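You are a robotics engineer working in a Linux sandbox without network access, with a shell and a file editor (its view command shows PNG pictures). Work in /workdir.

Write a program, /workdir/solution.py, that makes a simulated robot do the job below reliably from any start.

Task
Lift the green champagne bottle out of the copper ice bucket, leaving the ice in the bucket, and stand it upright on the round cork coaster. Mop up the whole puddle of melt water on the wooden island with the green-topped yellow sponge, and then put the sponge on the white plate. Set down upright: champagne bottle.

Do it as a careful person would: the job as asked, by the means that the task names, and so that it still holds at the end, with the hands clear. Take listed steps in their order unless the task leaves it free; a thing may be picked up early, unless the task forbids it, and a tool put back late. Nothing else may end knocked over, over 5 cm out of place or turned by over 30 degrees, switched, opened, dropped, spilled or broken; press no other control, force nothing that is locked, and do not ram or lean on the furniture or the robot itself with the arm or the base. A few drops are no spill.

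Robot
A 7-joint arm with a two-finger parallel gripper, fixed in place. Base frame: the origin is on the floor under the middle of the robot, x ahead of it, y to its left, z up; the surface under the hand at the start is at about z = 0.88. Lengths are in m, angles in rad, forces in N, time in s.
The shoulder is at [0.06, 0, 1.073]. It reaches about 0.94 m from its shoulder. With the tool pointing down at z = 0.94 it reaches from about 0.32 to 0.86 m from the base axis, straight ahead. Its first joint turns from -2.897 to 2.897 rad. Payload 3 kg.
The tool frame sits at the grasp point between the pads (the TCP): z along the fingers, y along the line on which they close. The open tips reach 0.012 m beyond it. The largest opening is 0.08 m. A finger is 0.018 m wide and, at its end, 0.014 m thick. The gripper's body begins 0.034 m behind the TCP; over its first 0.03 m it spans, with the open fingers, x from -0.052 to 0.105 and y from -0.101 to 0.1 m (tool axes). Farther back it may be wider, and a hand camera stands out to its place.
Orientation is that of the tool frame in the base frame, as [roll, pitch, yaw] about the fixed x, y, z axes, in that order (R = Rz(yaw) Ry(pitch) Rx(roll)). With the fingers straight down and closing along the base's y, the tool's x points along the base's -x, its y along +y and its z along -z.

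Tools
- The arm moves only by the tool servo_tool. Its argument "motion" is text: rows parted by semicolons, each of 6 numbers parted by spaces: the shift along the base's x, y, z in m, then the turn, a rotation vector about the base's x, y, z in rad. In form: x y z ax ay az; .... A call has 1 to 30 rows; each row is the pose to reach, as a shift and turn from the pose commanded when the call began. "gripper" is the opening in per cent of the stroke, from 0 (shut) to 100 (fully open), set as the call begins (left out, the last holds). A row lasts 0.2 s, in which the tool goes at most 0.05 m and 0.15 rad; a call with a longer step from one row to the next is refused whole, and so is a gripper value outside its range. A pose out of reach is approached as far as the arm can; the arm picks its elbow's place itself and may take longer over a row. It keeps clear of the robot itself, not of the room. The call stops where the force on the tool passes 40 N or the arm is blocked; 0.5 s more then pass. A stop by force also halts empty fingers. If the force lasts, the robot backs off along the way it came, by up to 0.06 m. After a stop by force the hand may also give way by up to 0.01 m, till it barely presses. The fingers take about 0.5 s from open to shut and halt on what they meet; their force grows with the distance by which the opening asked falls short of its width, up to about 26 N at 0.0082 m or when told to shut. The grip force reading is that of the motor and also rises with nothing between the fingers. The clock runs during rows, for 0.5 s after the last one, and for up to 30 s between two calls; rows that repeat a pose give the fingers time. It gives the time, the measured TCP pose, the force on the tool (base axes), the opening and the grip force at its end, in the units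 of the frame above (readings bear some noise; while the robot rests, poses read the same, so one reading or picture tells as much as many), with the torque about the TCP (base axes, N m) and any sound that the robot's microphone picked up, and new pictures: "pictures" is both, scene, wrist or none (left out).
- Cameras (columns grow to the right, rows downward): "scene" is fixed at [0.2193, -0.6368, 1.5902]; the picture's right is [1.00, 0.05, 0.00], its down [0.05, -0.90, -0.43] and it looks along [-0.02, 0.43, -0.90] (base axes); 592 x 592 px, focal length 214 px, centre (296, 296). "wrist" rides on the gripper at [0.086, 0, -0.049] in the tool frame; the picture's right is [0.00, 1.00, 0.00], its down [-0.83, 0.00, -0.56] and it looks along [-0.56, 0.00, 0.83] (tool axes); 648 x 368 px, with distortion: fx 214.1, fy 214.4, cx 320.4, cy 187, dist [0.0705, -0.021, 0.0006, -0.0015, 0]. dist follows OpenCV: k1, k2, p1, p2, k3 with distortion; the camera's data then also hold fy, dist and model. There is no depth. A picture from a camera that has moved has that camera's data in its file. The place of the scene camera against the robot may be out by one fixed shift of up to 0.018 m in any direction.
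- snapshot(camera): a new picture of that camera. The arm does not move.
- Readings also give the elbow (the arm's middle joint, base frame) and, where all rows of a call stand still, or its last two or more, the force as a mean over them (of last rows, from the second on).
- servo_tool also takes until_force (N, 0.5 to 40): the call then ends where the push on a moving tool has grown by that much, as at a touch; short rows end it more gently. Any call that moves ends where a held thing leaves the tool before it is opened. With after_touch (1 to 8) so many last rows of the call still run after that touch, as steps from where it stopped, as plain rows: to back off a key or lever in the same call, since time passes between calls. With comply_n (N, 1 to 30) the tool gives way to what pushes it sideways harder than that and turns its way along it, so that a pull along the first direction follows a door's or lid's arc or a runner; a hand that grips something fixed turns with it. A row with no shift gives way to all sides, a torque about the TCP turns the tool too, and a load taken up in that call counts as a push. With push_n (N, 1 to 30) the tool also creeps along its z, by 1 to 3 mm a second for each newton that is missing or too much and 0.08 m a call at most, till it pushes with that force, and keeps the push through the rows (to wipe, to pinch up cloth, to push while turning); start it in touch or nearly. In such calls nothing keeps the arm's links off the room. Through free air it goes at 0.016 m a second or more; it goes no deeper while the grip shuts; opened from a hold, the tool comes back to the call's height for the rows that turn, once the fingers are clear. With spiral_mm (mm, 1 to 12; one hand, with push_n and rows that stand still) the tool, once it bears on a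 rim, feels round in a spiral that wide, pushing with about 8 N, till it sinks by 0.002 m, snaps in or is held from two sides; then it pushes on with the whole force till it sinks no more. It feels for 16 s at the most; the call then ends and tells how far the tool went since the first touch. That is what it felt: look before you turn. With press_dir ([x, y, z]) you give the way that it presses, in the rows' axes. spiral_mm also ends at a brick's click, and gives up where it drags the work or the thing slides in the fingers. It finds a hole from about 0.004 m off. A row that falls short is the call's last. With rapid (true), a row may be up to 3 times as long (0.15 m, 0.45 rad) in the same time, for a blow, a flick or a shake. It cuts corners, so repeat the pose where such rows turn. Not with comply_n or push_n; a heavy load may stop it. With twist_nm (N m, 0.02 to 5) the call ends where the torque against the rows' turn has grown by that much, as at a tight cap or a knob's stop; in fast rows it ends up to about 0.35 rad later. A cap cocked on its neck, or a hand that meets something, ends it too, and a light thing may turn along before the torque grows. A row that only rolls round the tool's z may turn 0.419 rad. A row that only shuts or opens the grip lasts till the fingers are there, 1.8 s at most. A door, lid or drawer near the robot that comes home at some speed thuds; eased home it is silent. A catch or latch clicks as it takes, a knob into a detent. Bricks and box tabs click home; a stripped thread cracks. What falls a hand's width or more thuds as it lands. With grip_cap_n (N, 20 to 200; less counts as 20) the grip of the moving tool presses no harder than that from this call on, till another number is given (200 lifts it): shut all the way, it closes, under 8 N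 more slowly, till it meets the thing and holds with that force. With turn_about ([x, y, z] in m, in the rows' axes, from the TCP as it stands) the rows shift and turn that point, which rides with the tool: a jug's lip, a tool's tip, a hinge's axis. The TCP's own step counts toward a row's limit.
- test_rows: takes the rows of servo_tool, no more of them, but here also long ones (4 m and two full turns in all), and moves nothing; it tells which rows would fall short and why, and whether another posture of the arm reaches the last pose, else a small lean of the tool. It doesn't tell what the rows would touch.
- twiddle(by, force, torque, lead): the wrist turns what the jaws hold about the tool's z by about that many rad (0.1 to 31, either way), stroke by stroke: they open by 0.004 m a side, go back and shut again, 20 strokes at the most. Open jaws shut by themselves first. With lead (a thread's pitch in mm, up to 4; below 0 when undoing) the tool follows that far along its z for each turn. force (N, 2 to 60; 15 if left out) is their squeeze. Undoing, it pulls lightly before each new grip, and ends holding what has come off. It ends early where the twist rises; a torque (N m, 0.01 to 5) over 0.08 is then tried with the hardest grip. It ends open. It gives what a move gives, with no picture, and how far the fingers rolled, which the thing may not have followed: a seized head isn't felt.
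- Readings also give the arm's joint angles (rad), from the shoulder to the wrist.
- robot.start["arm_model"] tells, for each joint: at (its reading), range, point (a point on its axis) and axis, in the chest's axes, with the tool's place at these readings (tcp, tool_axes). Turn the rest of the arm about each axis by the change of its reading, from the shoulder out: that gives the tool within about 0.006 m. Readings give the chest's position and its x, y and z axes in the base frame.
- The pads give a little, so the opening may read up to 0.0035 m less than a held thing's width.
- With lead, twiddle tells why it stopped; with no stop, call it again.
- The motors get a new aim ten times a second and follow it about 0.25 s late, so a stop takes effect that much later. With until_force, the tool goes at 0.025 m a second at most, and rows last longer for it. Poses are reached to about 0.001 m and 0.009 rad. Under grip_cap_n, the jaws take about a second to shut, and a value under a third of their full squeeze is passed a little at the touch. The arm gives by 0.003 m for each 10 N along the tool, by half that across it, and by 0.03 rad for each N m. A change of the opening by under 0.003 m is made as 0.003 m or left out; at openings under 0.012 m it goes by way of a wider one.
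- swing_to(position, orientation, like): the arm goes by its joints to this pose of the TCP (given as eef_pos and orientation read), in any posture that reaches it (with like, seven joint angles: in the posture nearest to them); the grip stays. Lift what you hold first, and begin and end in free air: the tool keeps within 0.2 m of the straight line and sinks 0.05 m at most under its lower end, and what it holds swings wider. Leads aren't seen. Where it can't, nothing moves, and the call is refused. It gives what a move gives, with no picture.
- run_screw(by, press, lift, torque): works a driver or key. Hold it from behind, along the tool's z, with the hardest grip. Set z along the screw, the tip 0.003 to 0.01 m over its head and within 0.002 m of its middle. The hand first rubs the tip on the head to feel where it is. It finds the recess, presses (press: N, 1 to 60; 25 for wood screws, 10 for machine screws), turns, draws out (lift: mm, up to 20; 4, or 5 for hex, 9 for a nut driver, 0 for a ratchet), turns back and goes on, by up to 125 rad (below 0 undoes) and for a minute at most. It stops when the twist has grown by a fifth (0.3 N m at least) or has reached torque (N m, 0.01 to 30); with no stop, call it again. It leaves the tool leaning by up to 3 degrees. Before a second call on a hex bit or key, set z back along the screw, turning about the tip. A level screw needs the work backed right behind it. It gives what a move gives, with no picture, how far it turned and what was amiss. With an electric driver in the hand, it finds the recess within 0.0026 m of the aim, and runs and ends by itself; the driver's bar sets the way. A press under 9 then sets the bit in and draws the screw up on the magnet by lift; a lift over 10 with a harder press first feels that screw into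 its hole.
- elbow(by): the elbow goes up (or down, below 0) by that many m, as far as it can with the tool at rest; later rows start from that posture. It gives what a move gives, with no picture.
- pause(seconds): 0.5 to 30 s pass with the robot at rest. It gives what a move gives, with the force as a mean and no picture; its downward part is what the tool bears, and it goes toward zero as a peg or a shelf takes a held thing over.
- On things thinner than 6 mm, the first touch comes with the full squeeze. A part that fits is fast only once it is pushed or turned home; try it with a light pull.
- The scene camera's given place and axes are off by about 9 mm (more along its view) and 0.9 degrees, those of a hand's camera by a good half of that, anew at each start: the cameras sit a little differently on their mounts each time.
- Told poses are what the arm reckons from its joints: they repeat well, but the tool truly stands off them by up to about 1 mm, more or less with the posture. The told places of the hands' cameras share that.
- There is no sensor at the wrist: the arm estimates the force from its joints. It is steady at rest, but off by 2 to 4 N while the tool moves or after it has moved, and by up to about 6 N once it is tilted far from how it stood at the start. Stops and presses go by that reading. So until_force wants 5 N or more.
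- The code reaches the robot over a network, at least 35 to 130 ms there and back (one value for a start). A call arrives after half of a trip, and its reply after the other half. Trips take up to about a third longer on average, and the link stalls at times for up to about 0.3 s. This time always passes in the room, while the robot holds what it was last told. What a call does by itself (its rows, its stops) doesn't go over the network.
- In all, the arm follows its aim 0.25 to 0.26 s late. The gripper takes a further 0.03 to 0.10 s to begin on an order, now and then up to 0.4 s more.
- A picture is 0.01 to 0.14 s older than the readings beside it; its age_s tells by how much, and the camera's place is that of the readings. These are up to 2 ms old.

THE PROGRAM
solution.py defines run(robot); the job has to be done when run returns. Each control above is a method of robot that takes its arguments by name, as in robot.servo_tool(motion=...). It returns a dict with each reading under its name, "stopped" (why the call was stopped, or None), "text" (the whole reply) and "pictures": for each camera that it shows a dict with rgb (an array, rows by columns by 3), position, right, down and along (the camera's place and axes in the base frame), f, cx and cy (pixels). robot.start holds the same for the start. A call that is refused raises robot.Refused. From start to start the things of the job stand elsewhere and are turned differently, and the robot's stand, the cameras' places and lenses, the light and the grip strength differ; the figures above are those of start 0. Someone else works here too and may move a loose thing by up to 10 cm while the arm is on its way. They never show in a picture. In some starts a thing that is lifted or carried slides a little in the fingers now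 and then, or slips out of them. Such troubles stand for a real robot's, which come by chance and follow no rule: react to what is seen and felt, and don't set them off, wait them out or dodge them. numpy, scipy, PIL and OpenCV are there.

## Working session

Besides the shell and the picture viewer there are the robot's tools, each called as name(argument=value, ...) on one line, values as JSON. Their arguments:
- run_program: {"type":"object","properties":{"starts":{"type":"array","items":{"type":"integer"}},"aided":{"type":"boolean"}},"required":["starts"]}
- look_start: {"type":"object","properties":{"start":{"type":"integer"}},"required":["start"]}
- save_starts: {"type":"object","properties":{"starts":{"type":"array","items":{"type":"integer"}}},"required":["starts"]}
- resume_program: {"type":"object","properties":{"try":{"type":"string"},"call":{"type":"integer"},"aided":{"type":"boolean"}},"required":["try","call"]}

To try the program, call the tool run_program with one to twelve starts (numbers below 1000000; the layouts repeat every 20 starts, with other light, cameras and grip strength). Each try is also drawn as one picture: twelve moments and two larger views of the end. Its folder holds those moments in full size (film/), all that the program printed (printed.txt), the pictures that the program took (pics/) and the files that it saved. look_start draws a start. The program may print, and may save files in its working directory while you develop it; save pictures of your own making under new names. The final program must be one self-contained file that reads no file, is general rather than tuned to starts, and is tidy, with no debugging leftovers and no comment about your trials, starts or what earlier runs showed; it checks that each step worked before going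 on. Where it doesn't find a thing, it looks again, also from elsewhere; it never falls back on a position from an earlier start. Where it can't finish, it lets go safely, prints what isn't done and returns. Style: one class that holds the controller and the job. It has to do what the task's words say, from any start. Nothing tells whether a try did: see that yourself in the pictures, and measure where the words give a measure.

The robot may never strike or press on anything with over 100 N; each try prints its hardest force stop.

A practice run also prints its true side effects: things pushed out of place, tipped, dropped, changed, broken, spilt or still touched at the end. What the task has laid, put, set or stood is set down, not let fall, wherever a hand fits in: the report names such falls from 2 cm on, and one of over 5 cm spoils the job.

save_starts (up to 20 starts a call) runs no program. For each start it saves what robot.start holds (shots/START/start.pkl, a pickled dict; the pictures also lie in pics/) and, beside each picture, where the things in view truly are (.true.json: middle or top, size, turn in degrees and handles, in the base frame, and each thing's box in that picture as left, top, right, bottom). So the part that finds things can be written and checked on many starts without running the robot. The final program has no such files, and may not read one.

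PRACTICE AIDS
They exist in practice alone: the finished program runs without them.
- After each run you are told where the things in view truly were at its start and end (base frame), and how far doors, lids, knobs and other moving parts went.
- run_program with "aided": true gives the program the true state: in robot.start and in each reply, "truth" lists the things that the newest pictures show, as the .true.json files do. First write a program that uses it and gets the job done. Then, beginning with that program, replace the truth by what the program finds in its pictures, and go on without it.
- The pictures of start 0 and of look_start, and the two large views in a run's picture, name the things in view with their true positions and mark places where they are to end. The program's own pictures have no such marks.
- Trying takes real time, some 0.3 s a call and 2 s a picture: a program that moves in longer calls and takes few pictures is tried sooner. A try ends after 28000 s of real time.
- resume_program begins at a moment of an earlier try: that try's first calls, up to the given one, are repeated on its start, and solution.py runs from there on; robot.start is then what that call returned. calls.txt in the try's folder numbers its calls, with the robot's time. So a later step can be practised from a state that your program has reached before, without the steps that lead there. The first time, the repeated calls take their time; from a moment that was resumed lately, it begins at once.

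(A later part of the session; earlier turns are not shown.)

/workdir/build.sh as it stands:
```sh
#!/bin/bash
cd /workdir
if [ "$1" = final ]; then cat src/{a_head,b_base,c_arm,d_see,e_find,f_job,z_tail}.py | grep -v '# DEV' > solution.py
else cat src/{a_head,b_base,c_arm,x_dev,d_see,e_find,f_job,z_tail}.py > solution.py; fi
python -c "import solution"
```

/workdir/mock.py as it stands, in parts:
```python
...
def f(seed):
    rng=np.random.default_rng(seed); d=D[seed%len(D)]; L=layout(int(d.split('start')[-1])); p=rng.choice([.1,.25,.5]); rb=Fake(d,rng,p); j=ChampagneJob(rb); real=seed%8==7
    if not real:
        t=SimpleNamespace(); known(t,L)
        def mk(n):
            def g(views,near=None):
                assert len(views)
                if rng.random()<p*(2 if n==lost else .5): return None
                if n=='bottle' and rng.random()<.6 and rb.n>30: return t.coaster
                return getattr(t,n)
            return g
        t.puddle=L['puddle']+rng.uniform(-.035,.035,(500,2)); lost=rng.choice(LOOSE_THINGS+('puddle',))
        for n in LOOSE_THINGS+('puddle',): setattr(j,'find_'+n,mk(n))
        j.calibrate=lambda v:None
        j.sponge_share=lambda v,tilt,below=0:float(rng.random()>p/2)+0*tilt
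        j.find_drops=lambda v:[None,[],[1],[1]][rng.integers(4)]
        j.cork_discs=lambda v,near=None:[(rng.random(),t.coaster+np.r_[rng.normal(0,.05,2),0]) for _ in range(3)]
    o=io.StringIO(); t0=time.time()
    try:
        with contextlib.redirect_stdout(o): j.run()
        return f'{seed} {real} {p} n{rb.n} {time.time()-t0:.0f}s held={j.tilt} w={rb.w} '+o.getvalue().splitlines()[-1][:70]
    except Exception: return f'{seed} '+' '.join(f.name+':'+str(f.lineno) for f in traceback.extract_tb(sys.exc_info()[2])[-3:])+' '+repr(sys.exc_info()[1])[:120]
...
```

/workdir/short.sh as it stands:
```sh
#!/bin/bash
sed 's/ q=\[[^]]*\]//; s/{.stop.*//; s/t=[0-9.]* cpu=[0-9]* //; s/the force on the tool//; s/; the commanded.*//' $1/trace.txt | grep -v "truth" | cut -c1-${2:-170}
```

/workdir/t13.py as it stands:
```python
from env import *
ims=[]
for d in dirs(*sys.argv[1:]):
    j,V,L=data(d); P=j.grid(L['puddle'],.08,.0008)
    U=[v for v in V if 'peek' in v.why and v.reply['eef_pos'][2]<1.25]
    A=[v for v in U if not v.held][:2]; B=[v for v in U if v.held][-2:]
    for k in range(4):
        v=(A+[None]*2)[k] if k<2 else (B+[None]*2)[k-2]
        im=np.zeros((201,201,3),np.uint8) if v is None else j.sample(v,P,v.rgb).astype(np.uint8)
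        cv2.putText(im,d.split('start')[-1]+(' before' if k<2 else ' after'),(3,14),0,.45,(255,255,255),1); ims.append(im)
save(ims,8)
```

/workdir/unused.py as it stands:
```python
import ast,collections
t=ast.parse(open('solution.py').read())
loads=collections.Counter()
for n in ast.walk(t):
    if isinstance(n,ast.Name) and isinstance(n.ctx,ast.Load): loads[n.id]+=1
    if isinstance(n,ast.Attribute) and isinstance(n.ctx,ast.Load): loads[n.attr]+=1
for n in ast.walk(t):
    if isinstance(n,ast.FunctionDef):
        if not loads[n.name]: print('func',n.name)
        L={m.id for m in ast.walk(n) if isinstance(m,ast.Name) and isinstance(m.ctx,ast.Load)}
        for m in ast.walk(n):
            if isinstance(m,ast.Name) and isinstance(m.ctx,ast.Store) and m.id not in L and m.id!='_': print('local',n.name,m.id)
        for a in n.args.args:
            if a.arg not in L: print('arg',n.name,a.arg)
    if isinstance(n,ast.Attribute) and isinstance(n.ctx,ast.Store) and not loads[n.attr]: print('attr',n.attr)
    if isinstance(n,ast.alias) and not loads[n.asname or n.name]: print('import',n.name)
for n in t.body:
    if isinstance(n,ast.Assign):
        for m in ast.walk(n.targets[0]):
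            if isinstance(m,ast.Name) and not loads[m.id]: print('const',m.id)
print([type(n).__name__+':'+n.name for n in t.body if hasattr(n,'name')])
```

run_program(starts=[502304,506711,511219,512305,620106,631212,642302,653415,664511,675609,686716,697800])

```text
start 502304: the program ran to its end; ended at 249 s after 103 calls; force stops 0; side effects: none; picture: runs/049_start502304/film.png
truly, at the start (base frame, m): champagne bottle middle [0.679, -0.085, 1.12], turned 135.0 degrees; coaster middle [0.455, 0.057, 0.883], turned -7.0 degrees; sponge middle [0.497, 0.535, 0.896]; side plate middle [0.701, 0.485, 0.89], turned 19.0 degrees; champagne flute middle [0.371, 0.409, 1.023], turned 135.0 degrees; champagne flute middle [0.344, 0.294, 1.023], turned 135.0 degrees; foil cutter middle [0.433, 0.218, 0.886], turned -65.0 degrees
truly, at the end (base frame, m): champagne bottle middle [0.453, 0.059, 1.036], turned 140.0 degrees; coaster middle [0.455, 0.056, 0.883], turned -7.0 degrees; sponge middle [0.697, 0.465, 0.902]; side plate middle [0.701, 0.485, 0.89], turned 19.0 degrees; fringed hand towel middle [0.817, 0.119, 0.893], its own corners [[1.003, 0.076, 0.882], [1.0, 0.072, 0.886], [0.987, 0.071, 0.894], [0.989, 0.072, 0.898]], 15% lying open; champagne flute middle [0.371, 0.409, 1.023], turned 135.0 degrees; foil cutter middle [0.433, 0.218, 0.886], turned -65.0 degrees; foil cutter jaw middle [0.404, 0.209, 0.886], turned to -0.0 degrees (shut 0.0, open 22.0); champagne flute middle [0.344, 0.294, 1.023], turned 135.0 degrees; right bucket ring handle middle [0.603, 0.006, 1.033], turned to 0.1 degrees (shut 0.0, open 150.0); ice cube middle [0.737, -0.049, 0.937], turned 125.0 degrees; foil hood middle [0.455, 0.063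, 1.189], turned 140.0 degrees
truly, parts that move: right bucket ring handle turns from 0 (shut) to 150 (open) degrees: 0.1 at the start, 0.1 to 0.1 on the way, 0.1 at the end; left bucket ring handle turns from 0 (shut) to 150 (open) degrees: -0.1 at the start, -0.1 to -0.1 on the way, -0.1 at the end; foil cutter jaw turns from 0 (shut) to 22 (open) degrees: -0 at the start, -0 to -0 on the way, -0 at the end; right island drawer slides from 0 (shut) to 330 (open) mm: 0 at the start, 0 to 0 on the way, 0 at the end; left island drawer slides from 0 (shut) to 330 (open) mm: 0 at the start, 0 to 0 on the way, 0 at the end
All steps done.

start 506711: the program ran to its end; ended at 287 s after 109 calls; force stops 0; side effects: none; picture: runs/049_start506711/film.png
truly, at the start (base frame, m): champagne bottle middle [0.371, -0.39, 1.12], turned 90.0 degrees; coaster middle [0.411, -0.152, 0.883], turned 171.0 degrees; sponge middle [0.802, 0.128, 0.896]; side plate middle [0.922, -0.104, 0.89], turned 61.0 degrees; foil hood middle [0.376, -0.389, 1.273], turned 90.0 degrees; right bucket ring handle middle [0.381, -0.272, 1.033], turned to 0.1 degrees (shut 0.0, open 150.0); copper ice bucket middle [0.372, -0.393, 0.993], turned 86.0 degrees; ice cube middle [0.404, -0.337, 0.944], turned 155.0 degrees; ice cube middle [0.361, -0.328, 0.948], turned -168.0 degrees; ice cube middle [0.329, -0.351, 0.948], turned -168.0 degrees; ice cube middle [0.432, -0.405, 0.937], turned 80.0 degrees; ice cube middle [0.417, -0.353, 0.905], turned 127.0 degrees; champagne flute middle [0.401, 0.115, 1.023], turned 90.0 degrees; ice cube middle [0.389, -0.374, 0.905], turned 127.0 degrees; ice cube middle [0.345, -0.351, 0.905], turned 127.0 degrees; ice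 cube middle [0.421, -0.396, 0.901], turned 42.0 degrees
truly, at the end (base frame, m): champagne bottle middle [0.41, -0.15, 1.036], turned 75.0 degrees; coaster middle [0.411, -0.152, 0.883], turned 171.0 degrees; sponge middle [0.922, -0.107, 0.902]; side plate middle [0.922, -0.104, 0.89], turned 61.0 degrees; fringed hand towel middle [0.612, -0.343, 0.893], its own corners [[0.713, -0.505, 0.882], [0.708, -0.506, 0.886], [0.699, -0.497, 0.894], [0.7, -0.498, 0.898]], 15% lying open; champagne flute middle [0.502, 0.177, 1.023], turned 90.0 degrees; foil cutter middle [0.41, -0.002, 0.886], turned -110.0 degrees
truly, parts that move: right bucket ring handle turns from 0 (shut) to 150 (open) degrees: 0.1 at the start, 0.1 to 0.1 on the way, 0.1 at the end; foil cutter jaw turns from 0 (shut) to 22 (open) degrees: -0 at the start, -0 to -0 on the way, -0 at the end; right island drawer slides from 0 (shut) to 330 (open) mm: 0 at the start, 0 to 0 on the way, 0 at the end; left island drawer slides from 0 (shut) to 330 (open) mm: 0 at the start, 0 to 0 on the way, 0 at the end
All steps done.

start 511219: the program ran to its end; ended at 294 s after 110 calls; force stops 0; side effects: none; picture: runs/049_start511219/film.png
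truly, at the start (base frame, m): champagne bottle middle [0.371, -0.39, 1.12], turned 90.0 degrees; coaster middle [0.307, -0.137, 0.883], turned 23.0 degrees; sponge middle [0.702, 0.253, 0.896]; side plate middle [0.939, -0.099, 0.89], turned -65.0 degrees; champagne flute middle [0.502, 0.177, 1.023], turned 90.0 degrees; champagne flute middle [0.401, 0.115, 1.023], turned 90.0 degrees; foil cutter middle [0.41, -0.002, 0.886], turned -110.0 degrees; foil cutter jaw middle [0.384, 0.012, 0.886], turned to -0.0 degrees (shut 0.0, open 22.0)
truly, at the end (base frame, m): champagne bottle middle [0.307, -0.138, 1.036], turned 85.0 degrees; coaster middle [0.307, -0.137, 0.883], turned 23.0 degrees; sponge middle [0.94, -0.112, 0.902]; side plate middle [0.939, -0.099, 0.89], turned -65.0 degrees; fringed hand towel middle [0.612, -0.343, 0.893], its own corners [[0.713, -0.505, 0.882], [0.708, -0.506, 0.886], [0.699, -0.497, 0.894], [0.7, -0.498, 0.898]], 15% lying open; champagne flute middle [0.502, 0.177, 1.023], turned 90.0 degrees; foil cutter middle [0.41, -0.002, 0.886], turned -110.0 degrees
truly, parts that move: foil cutter jaw turns from 0 (shut) to 22 (open) degrees: -0 at the start, -0 to -0 on the way, -0 at the end; right bucket ring handle turns from 0 (shut) to 150 (open) degrees: 0.1 at the start, 0.1 to 0.1 on the way, 0.1 at the end; left bucket ring handle turns from 0 (shut) to 150 (open) degrees: -0.1 at the start, -0.1 to -0.1 on the way, -0.1 at the end; right island drawer slides from 0 (shut) to 330 (open) mm: 0 at the start, 0 to 0 on the way, 0 at the end
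All steps done.

start 512305: the program ran to its end; ended at 320 s after 135 calls; force stops 0; side effects: none; picture: runs/049_start512305/film.png
truly, at the start (base frame, m): champagne bottle middle [0.64, 0.37, 1.12], turned 180.0 degrees; coaster middle [0.404, 0.35, 0.883], turned 96.0 degrees; sponge middle [0.014, 0.658, 0.896]; side plate middle [0.285, 0.855, 0.89], turned 75.0 degrees; champagne flute middle [0.136, 0.401, 1.023], turned 180.0 degrees; champagne flute middle [0.074, 0.502, 1.023], turned 180.0 degrees; foil cutter jaw middle [0.238, 0.383, 0.886], turned to -0.0 degrees (shut 0.0, open 22.0); foil cutter middle [0.252, 0.41, 0.886], turned -20.0 degrees; right bucket ring handle middle [0.522, 0.38, 1.033], turned to 0.1 degrees (shut 0.0, open 150.0)
truly, at the end (base frame, m): champagne bottle middle [0.406, 0.354, 1.036], turned -177.0 degrees; coaster middle [0.404, 0.35, 0.883], turned 96.0 degrees; sponge middle [0.286, 0.833, 0.903]; side plate middle [0.285, 0.855, 0.89], turned 75.0 degrees; champagne flute middle [0.074, 0.502, 1.023], turned 180.0 degrees; fringed hand towel middle [0.593, 0.611, 0.893], its own corners [[0.756, 0.712, 0.882], [0.756, 0.708, 0.886], [0.748, 0.698, 0.894], [0.749, 0.7, 0.898]], 15% lying open; foil cutter middle [0.252, 0.41, 0.886], turned -20.0 degrees; champagne flute middle [0.136, 0.401, 1.023], turned 180.0 degrees; foil cutter jaw middle [0.238, 0.383, 0.886], turned to -0.0 degrees (shut 0.0, open 22.0)
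truly, parts that move: foil cutter jaw turns from 0 (shut) to 22 (open) degrees: -0 at the start, -0 to -0 on the way, -0 at the end; right bucket ring handle turns from 0 (shut) to 150 (open) degrees: 0.1 at the start, 0.1 to 0.1 on the way, 0.1 at the end
All steps done.

start 620106: the program ran to its end; ended at 271 s after 110 calls; force stops 0; side effects: none; picture: runs/049_start620106/film.png
truly, at the start (base frame, m): champagne bottle middle [0.59, 0.37, 1.12], turned -180.0 degrees; coaster middle [0.346, 0.395, 0.883], turned -147.0 degrees; sponge middle [0.156, 0.582, 0.896]; side plate middle [0.164, 0.795, 0.89], turned -142.0 degrees; champagne flute middle [0.023, 0.502, 1.023], turned -180.0 degrees; champagne flute middle [0.085, 0.401, 1.023], turned -180.0 degrees
truly, at the end (base frame, m): champagne bottle middle [0.347, 0.398, 1.036], turned 175.0 degrees; coaster middle [0.346, 0.395, 0.883], turned -147.0 degrees; sponge middle [0.174, 0.785, 0.902]; side plate middle [0.164, 0.795, 0.89], turned -142.0 degrees; champagne flute middle [0.023, 0.502, 1.023], turned -180.0 degrees; foil cutter middle [0.202, 0.41, 0.886], turned -20.0 degrees; fringed hand towel middle [0.543, 0.612, 0.893], its own corners [[0.706, 0.713, 0.882], [0.706, 0.708, 0.886], [0.698, 0.699, 0.894], [0.698, 0.7, 0.898]], 15% lying open; champagne flute middle [0.085, 0.401, 1.023], turned -180.0 degrees; foil cutter jaw middle [0.188, 0.384, 0.886], turned to -0.0 degrees (shut 0.0, open 22.0); foil hood middle [0.346, 0.403, 1.189], turned 175.0 degrees; right bucket ring handle middle [0.472, 0.38, 1.033], turned to 0.1 degrees (shut 0.0, open 150.0)
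truly, parts that move: right bucket ring handle turns from 0 (shut) to 150 (open) degrees: 0.1 at the start, 0.1 to 0.1 on the way, 0.1 at the end; foil cutter jaw turns from 0 (shut) to 22 (open) degrees: -0 at the start, -0 to -0 on the way, -0 at the end
All steps done.

start 631212: the program ran to its end; ended at 369 s after 146 calls; force stops 0; side effects: none; picture: runs/049_start631212/film.png
truly, at the start (base frame, m): champagne bottle middle [0.64, 0.42, 1.12], turned 180.0 degrees; coaster middle [0.407, 0.418, 0.883], turned 31.0 degrees; sponge middle [0.172, 0.651, 0.896]; side plate middle [0.097, 0.91, 0.89], turned 103.0 degrees; champagne flute middle [0.074, 0.552, 1.023], turned 180.0 degrees; champagne flute middle [0.136, 0.451, 1.023], turned 180.0 degrees
truly, at the end (base frame, m): champagne bottle middle [0.408, 0.421, 1.036], turned 175.0 degrees; coaster middle [0.407, 0.418, 0.883], turned 31.0 degrees; sponge middle [0.08, 0.895, 0.903]; side plate middle [0.097, 0.91, 0.89], turned 103.0 degrees; champagne flute middle [0.074, 0.552, 1.023], turned 180.0 degrees; champagne flute middle [0.136, 0.451, 1.023], turned 180.0 degrees; foil cutter middle [0.252, 0.46, 0.886], turned -20.0 degrees
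truly, parts that move: right bucket ring handle turns from 0 (shut) to 150 (open) degrees: 0.1 at the start, 0.1 to 0.1 on the way, 0.1 at the end; foil cutter jaw turns from 0 (shut) to 22 (open) degrees: -0 at the start, -0 to -0 on the way, -0 at the end
All steps done.

start 642302: the program ran to its end; ended at 278 s after 109 calls; force stops 0; side effects: none; picture: runs/049_start642302/film.png
truly, at the start (base frame, m): champagne bottle middle [0.64, 0.37, 1.12], turned -180.0 degrees; coaster middle [0.373, 0.317, 0.883], turned 128.0 degrees; sponge middle [0.267, 0.678, 0.896]; side plate middle [0.172, 0.896, 0.89], turned 79.0 degrees; foil hood middle [0.639, 0.376, 1.273], turned -180.0 degrees; right bucket ring handle middle [0.522, 0.38, 1.033], turned to 0.1 degrees (shut 0.0, open 150.0); copper ice bucket middle [0.643, 0.372, 0.993], turned 176.0 degrees; champagne flute middle [0.135, 0.401, 1.023], turned -180.0 degrees
truly, at the end (base frame, m): champagne bottle middle [0.372, 0.321, 1.036], turned -180.0 degrees; coaster middle [0.373, 0.317, 0.883], turned 128.0 degrees; sponge middle [0.184, 0.884, 0.902]; side plate middle [0.172, 0.896, 0.89], turned 79.0 degrees; champagne flute middle [0.073, 0.502, 1.023], turned -180.0 degrees; champagne flute middle [0.135, 0.401, 1.023], turned -180.0 degrees; foil cutter middle [0.252, 0.41, 0.886], turned -20.0 degrees
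truly, parts that move: right bucket ring handle turns from 0 (shut) to 150 (open) degrees: 0.1 at the start, 0.1 to 0.1 on the way, 0.1 at the end; left bucket ring handle turns from 0 (shut) to 150 (open) degrees: -0.1 at the start, -0.1 to -0.1 on the way, -0.1 at the end; foil cutter jaw turns from 0 (shut) to 22 (open) degrees: -0 at the start, -0 to -0 on the way, -0 at the end
All steps done.

start 653415: the program ran to its end; ended at 246 s after 107 calls; force stops 0; side effects: none; picture: runs/049_start653415/film.png
truly, at the start (base frame, m): champagne bottle middle [0.679, -0.155, 1.12], turned 135.0 degrees; coaster middle [0.45, -0.028, 0.883], turned -103.0 degrees; sponge middle [0.433, 0.46, 0.896]; side plate middle [0.701, 0.482, 0.89], turned -160.0 degrees; foil hood middle [0.682, -0.151, 1.273], turned 135.0 degrees; right bucket ring handle middle [0.603, -0.065, 1.033], turned to 0.1 degrees (shut 0.0, open 150.0); champagne flute middle [0.344, 0.223, 1.023], turned 135.0 degrees; copper ice bucket middle [0.683, -0.157, 0.993], turned 131.0 degrees; champagne flute middle [0.371, 0.338, 1.023], turned 135.0 degrees; foil cutter jaw middle [0.404, 0.138, 0.886], turned to -0.0 degrees (shut 0.0, open 22.0)
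truly, at the end (base frame, m): champagne bottle middle [0.449, -0.026, 1.036], turned 139.0 degrees; sponge middle [0.689, 0.47, 0.902]; side plate middle [0.701, 0.482, 0.89], turned -160.0 degrees; champagne flute middle [0.371, 0.338, 1.023], turned 135.0 degrees; fringed hand towel middle [0.817, 0.048, 0.893], its own corners [[1.003, 0.005, 0.882], [1.0, 0.002, 0.886], [0.987, 0.001, 0.894], [0.989, 0.001, 0.898]], 15% lying open; foil cutter middle [0.433, 0.147, 0.886], turned -65.0 degrees; champagne flute middle [0.344, 0.223, 1.023], turned 135.0 degrees; foil cutter jaw middle [0.404, 0.138, 0.886], turned to -0.0 degrees (shut 0.0, open 22.0)
truly, parts that move: right bucket ring handle turns from 0 (shut) to 150 (open) degrees: 0.1 at the start, 0.1 to 0.1 on the way, 0.1 at the end; foil cutter jaw turns from 0 (shut) to 22 (open) degrees: -0 at the start, -0 to -0 on the way, -0 at the end; left bucket ring handle turns from 0 (shut) to 150 (open) degrees: -0.1 at the start, -0.1 to -0.1 on the way, -0.1 at the end
All steps done.

start 664511: the program ran to its end; ended at 280 s after 106 calls; force stops 0; side effects: none; picture: runs/049_start664511/film.png
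truly, at the start (base frame, m): champagne bottle middle [0.371, -0.39, 1.12], turned 90.0 degrees; coaster middle [0.411, -0.152, 0.883], turned 171.0 degrees; sponge middle [0.802, 0.128, 0.896]; side plate middle [0.922, -0.104, 0.89], turned 61.0 degrees; foil hood middle [0.376, -0.389, 1.273], turned 90.0 degrees; champagne flute middle [0.401, 0.115, 1.023], turned 90.0 degrees; right bucket ring handle middle [0.381, -0.272, 1.033], turned to 0.1 degrees (shut 0.0, open 150.0); champagne flute middle [0.502, 0.177, 1.023], turned 90.0 degrees; foil cutter jaw middle [0.384, 0.012, 0.886], turned to -0.0 degrees (shut 0.0, open 22.0); ice cube middle [0.361, -0.328, 0.948], turned -168.0 degrees; foil cutter middle [0.41, -0.002, 0.886], turned -110.0 degrees
truly, at the end (base frame, m): champagne bottle middle [0.411, -0.153, 1.036], turned 70.0 degrees; coaster middle [0.411, -0.152, 0.883], turned 171.0 degrees; sponge middle [0.912, -0.094, 0.902]; side plate middle [0.922, -0.104, 0.89], turned 61.0 degrees; fringed hand towel middle [0.612, -0.343, 0.893], its own corners [[0.713, -0.505, 0.882], [0.708, -0.506, 0.886], [0.699, -0.497, 0.894], [0.7, -0.498, 0.898]], 15% lying open; champagne flute middle [0.502, 0.177, 1.023], turned 90.0 degrees; foil cutter middle [0.41, -0.002, 0.886], turned -110.0 degrees
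truly, parts that move: right bucket ring handle turns from 0 (shut) to 150 (open) degrees: 0.1 at the start, 0.1 to 0.1 on the way, 0.1 at the end; foil cutter jaw turns from 0 (shut) to 22 (open) degrees: -0 at the start, -0 to -0 on the way, -0 at the end; left bucket ring handle turns from 0 (shut) to 150 (open) degrees: -0.1 at the start, -0.1 to -0.1 on the way, -0.1 at the end; right island drawer slides from 0 (shut) to 330 (open) mm: 0 at the start, 0 to 0 on the way, 0 at the end
All steps done.

start 675609: the program ran to its end; ended at 281 s after 106 calls; force stops 0; side effects: none; picture: runs/049_start675609/film.png
truly, at the start (base frame, m): champagne bottle middle [0.421, -0.59, 1.12], turned 90.0 degrees; coaster middle [0.439, -0.309, 0.883], turned -174.0 degrees; sponge middle [0.672, 0.082, 0.896]; side plate middle [0.946, -0.137, 0.89], turned 56.0 degrees; champagne flute middle [0.451, -0.085, 1.023], turned 90.0 degrees; foil hood middle [0.426, -0.589, 1.273], turned 90.0 degrees; right bucket ring handle middle [0.431, -0.472, 1.033], turned to 0.1 degrees (shut 0.0, open 150.0); champagne flute middle [0.552, -0.023, 1.023], turned 90.0 degrees
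truly, at the end (base frame, m): champagne bottle middle [0.442, -0.31, 1.036], turned 86.0 degrees; sponge middle [0.924, -0.132, 0.903]; side plate middle [0.946, -0.137, 0.89], turned 56.0 degrees; champagne flute middle [0.552, -0.023, 1.023], turned 90.0 degrees; champagne flute middle [0.451, -0.085, 1.023], turned 90.0 degrees; foil cutter middle [0.46, -0.202, 0.886], turned -110.0 degrees
truly, parts that move: right bucket ring handle turns from 0 (shut) to 150 (open) degrees: 0.1 at the start, 0.1 to 0.1 on the way, 0.1 at the end; left bucket ring handle turns from 0 (shut) to 150 (open) degrees: -0.1 at the start, -0.1 to -0.1 on the way, -0.1 at the end; foil cutter jaw turns from 0 (shut) to 22 (open) degrees: -0 at the start, -0 to -0 on the way, -0 at the end; right island drawer slides from 0 (shut) to 330 (open) mm: 0 at the start, 0 to 0 on the way, 0 at the end; left island drawer slides from 0 (shut) to 330 (open) mm: 0 at the start, 0 to 0 on the way, 0 at the end
All steps done.

start 686716: the program ran to its end; ended at 273 s after 118 calls; force stops 0; side effects: none; picture: runs/049_start686716/film.png
truly, at the start (base frame, m): champagne bottle middle [0.679, -0.155, 1.12], turned 135.0 degrees; coaster middle [0.482, -0.021, 0.883], turned -127.0 degrees; sponge middle [0.389, 0.52, 0.896]; side plate middle [0.723, 0.592, 0.89], turned -50.0 degrees; champagne flute middle [0.371, 0.338, 1.023], turned 135.0 degrees; champagne flute middle [0.344, 0.223, 1.023], turned 135.0 degrees
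truly, at the end (base frame, m): champagne bottle middle [0.476, -0.026, 1.036], turned 145.0 degrees; coaster middle [0.481, -0.021, 0.883], turned -127.0 degrees; sponge middle [0.7, 0.583, 0.904]; side plate middle [0.723, 0.592, 0.89], turned -50.0 degrees; champagne flute middle [0.371, 0.338, 1.023], turned 135.0 degrees; champagne flute middle [0.344, 0.223, 1.023], turned 135.0 degrees
truly, parts that move: right bucket ring handle turns from 0 (shut) to 150 (open) degrees: 0.1 at the start, 0.1 to 0.1 on the way, 0.1 at the end; foil cutter jaw turns from 0 (shut) to 22 (open) degrees: -0 at the start, -0 to -0 on the way, -0 at the end
All steps done.

start 697800: the program ran to its end; ended at 275 s after 105 calls; force stops 0; side effects: none; picture: runs/049_start697800/film.png
truly, at the start (base frame, m): champagne bottle middle [-0.014, -0.538, 1.12], turned 45.0 degrees; coaster middle [0.095, -0.327, 0.883], turned -130.0 degrees; sponge middle [0.533, -0.352, 0.896]; side plate middle [0.595, -0.728, 0.89], turned -111.0 degrees; champagne flute middle [0.364, -0.202, 1.023], turned 45.0 degrees; champagne flute middle [0.48, -0.23, 1.023], turned 45.0 degrees; right bucket ring handle middle [0.076, -0.461, 1.033], turned to 0.1 degrees (shut 0.0, open 150.0); foil hood middle [-0.01, -0.541, 1.273], turned 45.0 degrees; foil cutter middle [0.288, -0.292, 0.886], turned -155.0 degrees; foil cutter jaw middle [0.279, -0.263, 0.886], turned to -0.0 degrees (shut 0.0, open 22.0)
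truly, at the end (base frame, m): champagne bottle middle [0.097, -0.329, 1.036], turned 39.0 degrees; coaster middle [0.095, -0.327, 0.883], turned -130.0 degrees; sponge middle [0.594, -0.706, 0.903]; side plate middle [0.595, -0.728, 0.89], turned -111.0 degrees; champagne flute middle [0.48, -0.23, 1.023], turned 45.0 degrees; fringed hand towel middle [0.19, -0.675, 0.893], its own corners [[0.146, -0.862, 0.882], [0.143, -0.858, 0.886], [0.142, -0.846, 0.894], [0.143, -0.847, 0.898]], 15% lying open; foil cutter middle [0.288, -0.292, 0.886], turned -155.0 degrees
truly, parts that move: right bucket ring handle turns from 0 (shut) to 150 (open) degrees: 0.1 at the start, 0.1 to 0.1 on the way, 0.1 at the end; foil cutter jaw turns from 0 (shut) to 22 (open) degrees: -0 at the start, -0 to -0 on the way, -0 at the end; left bucket ring handle turns from 0 (shut) to 150 (open) degrees: -0.1 at the start, -0.1 to -0.1 on the way, -0.1 at the end
All steps done.
```

```bash
cd /workdir && python summ.py 049 | cut -c1-260; grep -h "^leave" runs/049*/trace.txt; for d in runs/049_start512305 runs/049_start631212; do echo == $d; ./short.sh $d 170 | grep -E "lift_off|leave_bottle|found bottle"; done; python t13.py 049
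```

```text
502304 G38.7 346 337 333 328 398 395 398 395 398 395 398 395 | room (0.033, 26) enter 0.032 | surveys 2 drops ['980', '0'] share 1.0 1.0 1.0 1.0 1.0 1.0 1.0 | All steps done.
506711 G37.8 337 336 334 329 368 367 368 367 366 367 368 366 367 368 367 366 367 368 | room (0.014, 101) enter 0.009 | surveys 2 drops ['1042', '0'] share 1.0 1.0 1.0 1.0 1.0 1.0 1.0 | All steps done.
511219 G24.0 337 325 405 400 405 400 405 400 405 400 405 | room (0.02, 100) enter 0.014 | surveys 2 drops ['952', '0'] share 1.0 1.0 1.0 1.0 1.0 1.0 1.0 | All steps done.
512305 G29.8 342 306 346 337 313 317 310 400 396 400 396 400 396 | room (0.029, 130) enter 0.026 | surveys 3 drops ['822', '3'] share 1.0 1.0 1.0 1.0 1.0 1.0 1.0 | All steps done.
620106 G25.8 339 337 316 318 316 398 394 396 398 396 394 396 398 394 398 396 394 396 398 | room (0.025, 68) enter 0.022 | surveys 2 drops ['983', '0'] share 1.0 1.0 1.0 1.0 1.0 1.0 1.0 | All steps done.
631212 G29.8 342 335 319 340 335 322 396 395 398 395 393 398 393 395 398 396 395 393 395 398 | room (0.024, 100) enter 0.018 | surveys 3 drops ['782', '0'] share 1.0 1.0 1.0 1.0 1.0 1.0 1.0 [1]glide:{'out of reach, approached as far as the arm can': "row 2 (r 
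642302 G25.0 343 337 334 325 396 398 396 398 396 398 396 398 | room (0.013, 60) enter 0.011 | surveys 2 drops ['791', '0'] share 0.99 1.0 1.0 1.0 1.0 1.0 1.0 1.0 [66]swing:the held thing left the tool; the commanded pose is now the  | All steps done.
653415 G31.9 348 340 327 402 400 402 400 402 400 402 400 | room (0.031, 64) enter 0.026 | surveys 2 drops ['735', '0'] share 1.0 1.0 1.0 1.0 1.0 1.0 1.0 | All steps done.
664511 G20.4 348 336 328 408 | room (0.012, 101) enter 0.009 | surveys 2 drops ['1112', '0'] share 1.0 0.88 0.88 0.88 0.88 0.88 0.88 | All steps done.
675609 G36.2 340 325 394 | room (0.019, 101) enter 0.015 | surveys 2 drops ['841', '0'] share 1.0 1.0 1.0 1.0 1.0 1.0 1.0 | All steps done.
686716 G26.1 358 343 291 290 293 290 405 402 405 403 402 403 405 402 405 403 402 403 405 | room (0.018, 50) enter 0.025 | surveys 2 drops ['949', '0'] share 1.0 1.0 1.0 1.0 1.0 1.0 1.0 | All steps done.
697800 G21.0 362 337 335 410 413 410 | room (0.011, 95) enter 0.013 | surveys 2 drops ['1110', '0'] share 1.0 1.0 1.0 0.99 0.98 0.99 1.0 | All steps done.
leave 4 [0.035 0.035 0.035 0.035 0.035]
leave 4 [0.033 0.033 0.033 0.033 0.033]
leave 4 [0.033 0.033 0.033 0.033 0.033]
leave 4 [0.044 0.044 0.044 0.044 0.044]
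leave 4 [0.037 0.037 0.037 0.037 0.037]
leave 4 [0.039 0.039 0.036 0.031 0.027]
leave 4 [0.04 0.04 0.04 0.04 0.04]
leave 4 [0.037 0.037 0.037 0.037 0.037]
leave 4 [0.043 0.043 0.043 0.043 0.043]
leave 4 [0.036 0.036 0.036 0.036 0.036]
leave 4 [0.037 0.037 0.037 0.037 0.037]
leave 4 [0.038 0.038 0.038 0.038 0.038]
leave 4 [0.035 0.033 0.03  0.025 0.02 ]
leave 4 [0.018 0.018 0.018 0.018 0.018]
== runs/049_start512305
found bottle [0.641, 0.37, 0.97]
  [22] grip<lift_off p=[0.6457 0.3883 1.1948] F=[-1.8 -1.2 3.9] w=0.0342 g=29.8 room=0.035  
  [23] glide<lift_off p=[0.6413 0.3716 1.2086] F=[0.4 0.8 5.4] w=0.0306 g=30.8 room=0.043  
  [24] grip<leave_bottle p=[0.6414 0.3718 1.2089] F=[-0.5 -1.0 1.3] w=0.0799 g=0.1 room=0.044  
  [25] glide<leave_bottle p=[0.6264 0.2987 1.2087] F=[-0.1 -1.0 3.9] w=0.0799 g=0.0 room=0.062  
  [26] glide<leave_bottle p=[0.6235 0.2834 1.3649] F=[-0.6 -1.9 1.4] w=0.0799 g=0.2 room=0.132  
found bottle [0.64, 0.363, 0.97]
  [47] grip<lift_off p=[0.6426 0.382 1.1944] F=[-0.8 -1.3 7.2] w=0.0346 g=31.0 room=0.034  
  [48] glide<lift_off p=[0.641 0.3645 1.2021] F=[0.3 -0.6 -12.8] w=0.0338 g=31.1 room=0.036  
  [49] glide<lift_off p=[0.638 0.3411 1.2303] F=[-0.4 0.3 -12.0] w=0.0338 g=30.7 room=0.058  
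  [62] grip<leave_bottle p=[0.409 0.3686 1.1193] F=[-1.2 -0.3 2.9] w=0.0796 g=0.2 room=0.037  
  [63] glide<leave_bottle p=[0.3944 0.2955 1.1185] F=[-0.3 0.3 3.2] w=0.0796 g=0.1 room=0.041  
  [64] glide<leave_bottle p=[0.3902 0.2808 1.2808] F=[-0.8 0.6 2.0] w=0.0796 g=0.1 room=0.058  
found bottle [0.406, 0.354, 0.886]
== runs/049_start631212
found bottle [0.639, 0.421, 0.97]
  [24] grip<lift_off p=[0.6454 0.4383 1.1941] F=[-2.3 1.0 -1.5] w=0.0342 g=29.8 room=0.035  
  [25] glide<lift_off p=[0.6408 0.4228 1.2053] F=[-2.5 2.8 -18.9] w=0.0335 g=30.6 room=0.039  
  [26] glide<lift_off p=[0.6345 0.4016 1.2271] F=[-3.5 2.4 -18.9] w=0.0319 g=30.0 room=0.054 stopped in row 11:  changed by as much as was asked
  [34] grip<leave_bottle p=[0.6453 0.4359 1.1998] F=[-3.3 2.5 -0.8] w=0.0799 g=0.1 room=0.040  
  [35] glide<leave_bottle p=[0.6245 0.3635 1.2] F=[-2.3 2.9 -2.8] w=0.0799 g=0.0 room=0.052  
  [36] glide<leave_bottle p=[0.6198 0.3493 1.3653] F=[-2.3 3.1 -3.6] w=0.0799 g=0.1 room=0.129  
found bottle [0.641, 0.423, 0.97]
  [57] grip<lift_off p=[0.6476 0.4411 1.1945] F=[-4.2 1.9 0.8] w=0.034 g=29.9 room=0.035  
  [58] glide<lift_off p=[0.6439 0.425 1.2018] F=[-2.0 3.5 -18.9] w=0.0335 g=29.6 room=0.036  
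  [59] glide<lift_off p=[0.6339 0.4019 1.232] F=[-2.3 2.8 -20.3] w=0.0335 g=29.1 room=0.058  
  [72] grip<leave_bottle p=[0.412 0.4332 1.1146] F=[-2.8 3.0 -1.1] w=0.0798 g=0.1 room=0.037  
  [73] glide<leave_bottle p=[0.3867 0.3628 1.1147] F=[-3.2 4.0 -2.2] w=0.0798 g=0.0 room=0.052  
  [74] glide<leave_bottle p=[0.3816 0.348 1.281] F=[-3.6 2.8 -3.1] w=0.0798 g=0.0 room=0.079  
found bottle [0.408, 0.421, 0.886]
```

View /workdir/pics/a.png

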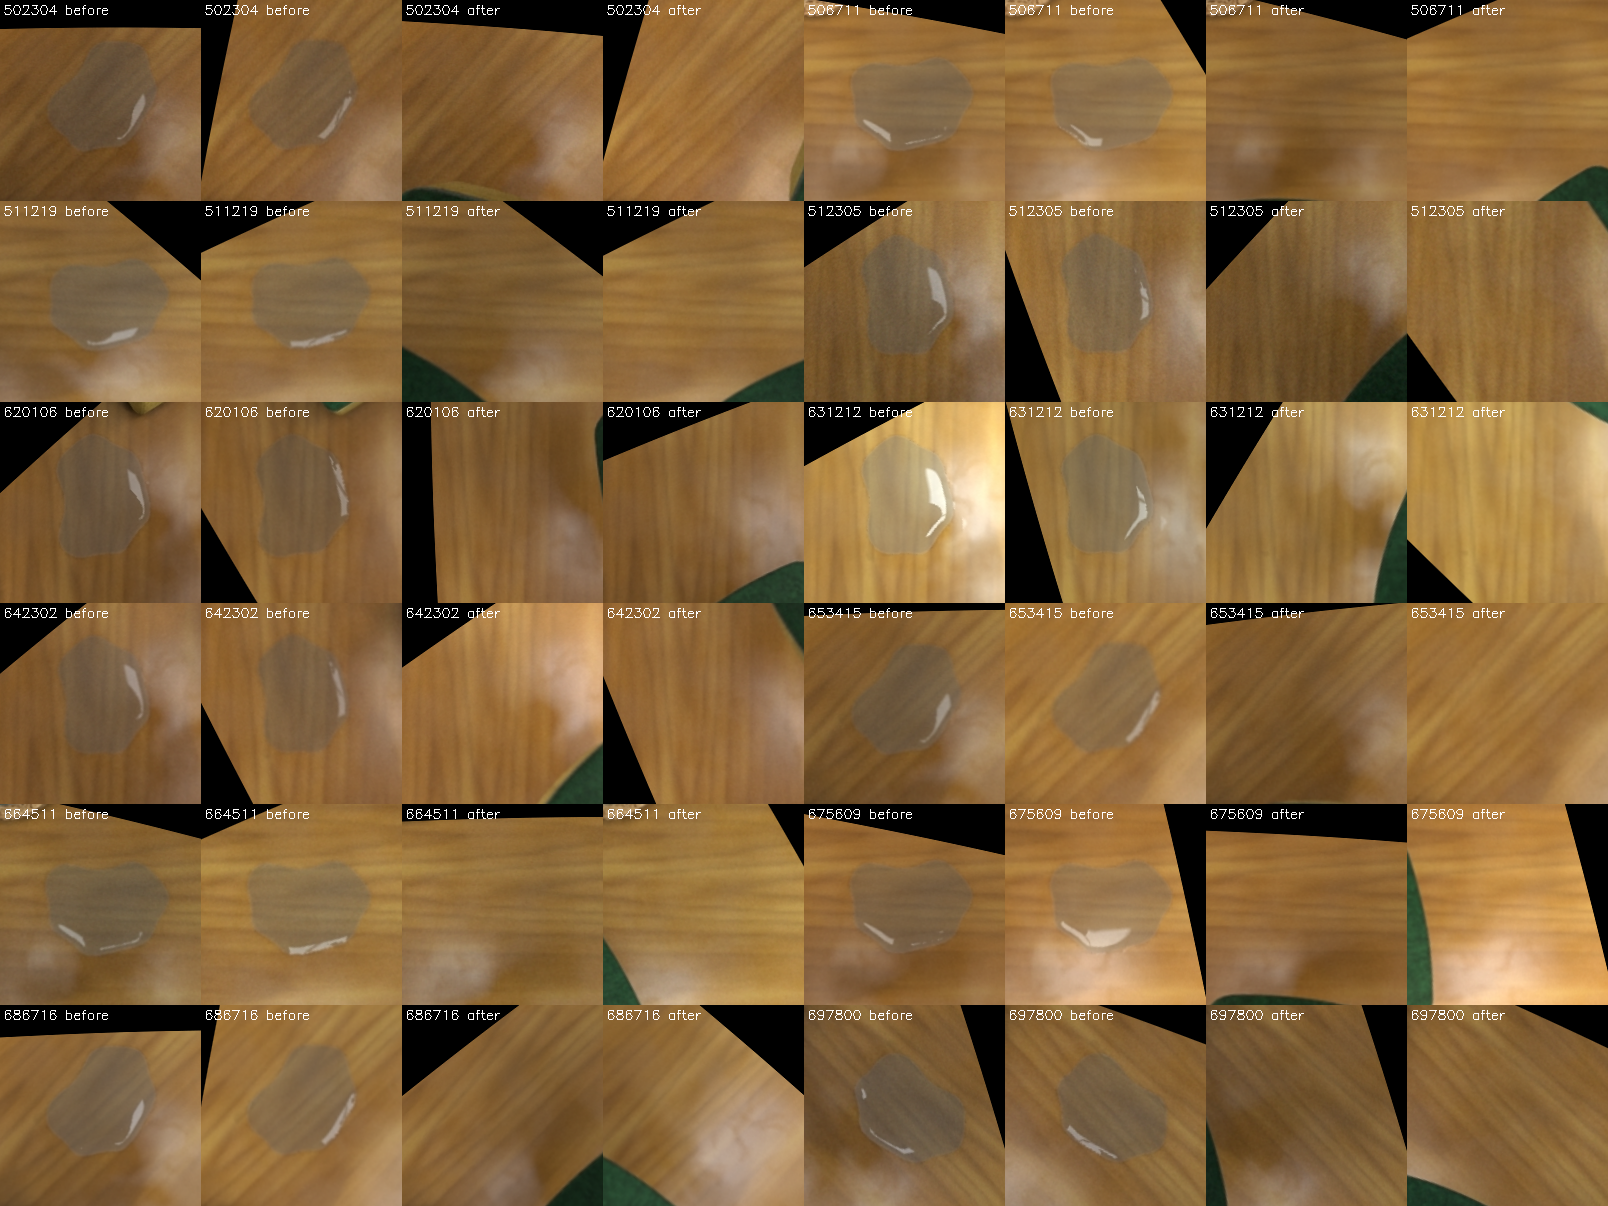

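```bash
cd /workdir && head -4 runs/049_start631212/trace.txt | cut -c1-520; ./build.sh final; python unused.py; grep -nE "DEV|self\.log|trace|open\(|pickle|truth" solution.py; awk 'length>120' solution.py; wc -l solution.py; sed -i 's/j.find_drops=lambda v:\[None,\[\],\[1\],\[1\]\]/j.find_drops=lambda v:[None,t.puddle[:0],t.puddle[:30],t.puddle[:1]]/' mock.py; timeout 560 python mock.py 16 23
```

```text
  [0] t=0.0 cpu=1 __init__<run<<module> p=[-0.1328 0.4666 1.2493] F=[0.0 0.0 0.0] w=0.0799 g=0.0 q=[1.28 -0.21 0.6 1.8 0.12 1.51 1.87] room=  
  [1] t=2.7 cpu=1 glide<run p=[-0.1333 0.4659 1.2761] F=[-0.8 0.3 -0.5] w=0.0799 g=0.0 q=[2.62 -0.19 -0.58 1.72 -0.1 1.58 2.05] room=-0.034  {'out of reach, approached as far as the arm can': "row 2 (row 2: the arm would meet the robot's body; short by 0.008 m and 0.0 rad)"}
enter 0.067 [ 0.003 -0.012 -0.025 -0.003] [ 1.54  0.2   0.16  0.92 -0.02  2.27  0.06]
  [2] t=6.4 cpu=3 swing<enter<look_from p=[0.0601 0.5193 1.419] F=[-1.9 0.4 -0.3] w=0.0799 g=0.1 q=[2.28 -0.02 -0.73 1.2 0.07 1.81 1.65] room=0.074  
func __init__
func find_bucket
func find_glasses
func find_coaster
func find_puddle
arg price heading
['ClassDef:ChampagneJob', 'FunctionDef:run']
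1083 solution.py
17 False 0.5 n218 27s held=None w=0.08 Not done: mopping up the puddle; putting the sponge on the plate
16 False 0.25 n434 95s held=None w=0.08 Not done: mopping up the puddle; putting the sponge on the plate
18 False 0.5 n695 129s held=None w=0.08 Not done: mopping up the puddle; putting the sponge on the plate
19 False 0.25 n425 130s held=None w=0.08 Not done: putting the sponge on the plate
```

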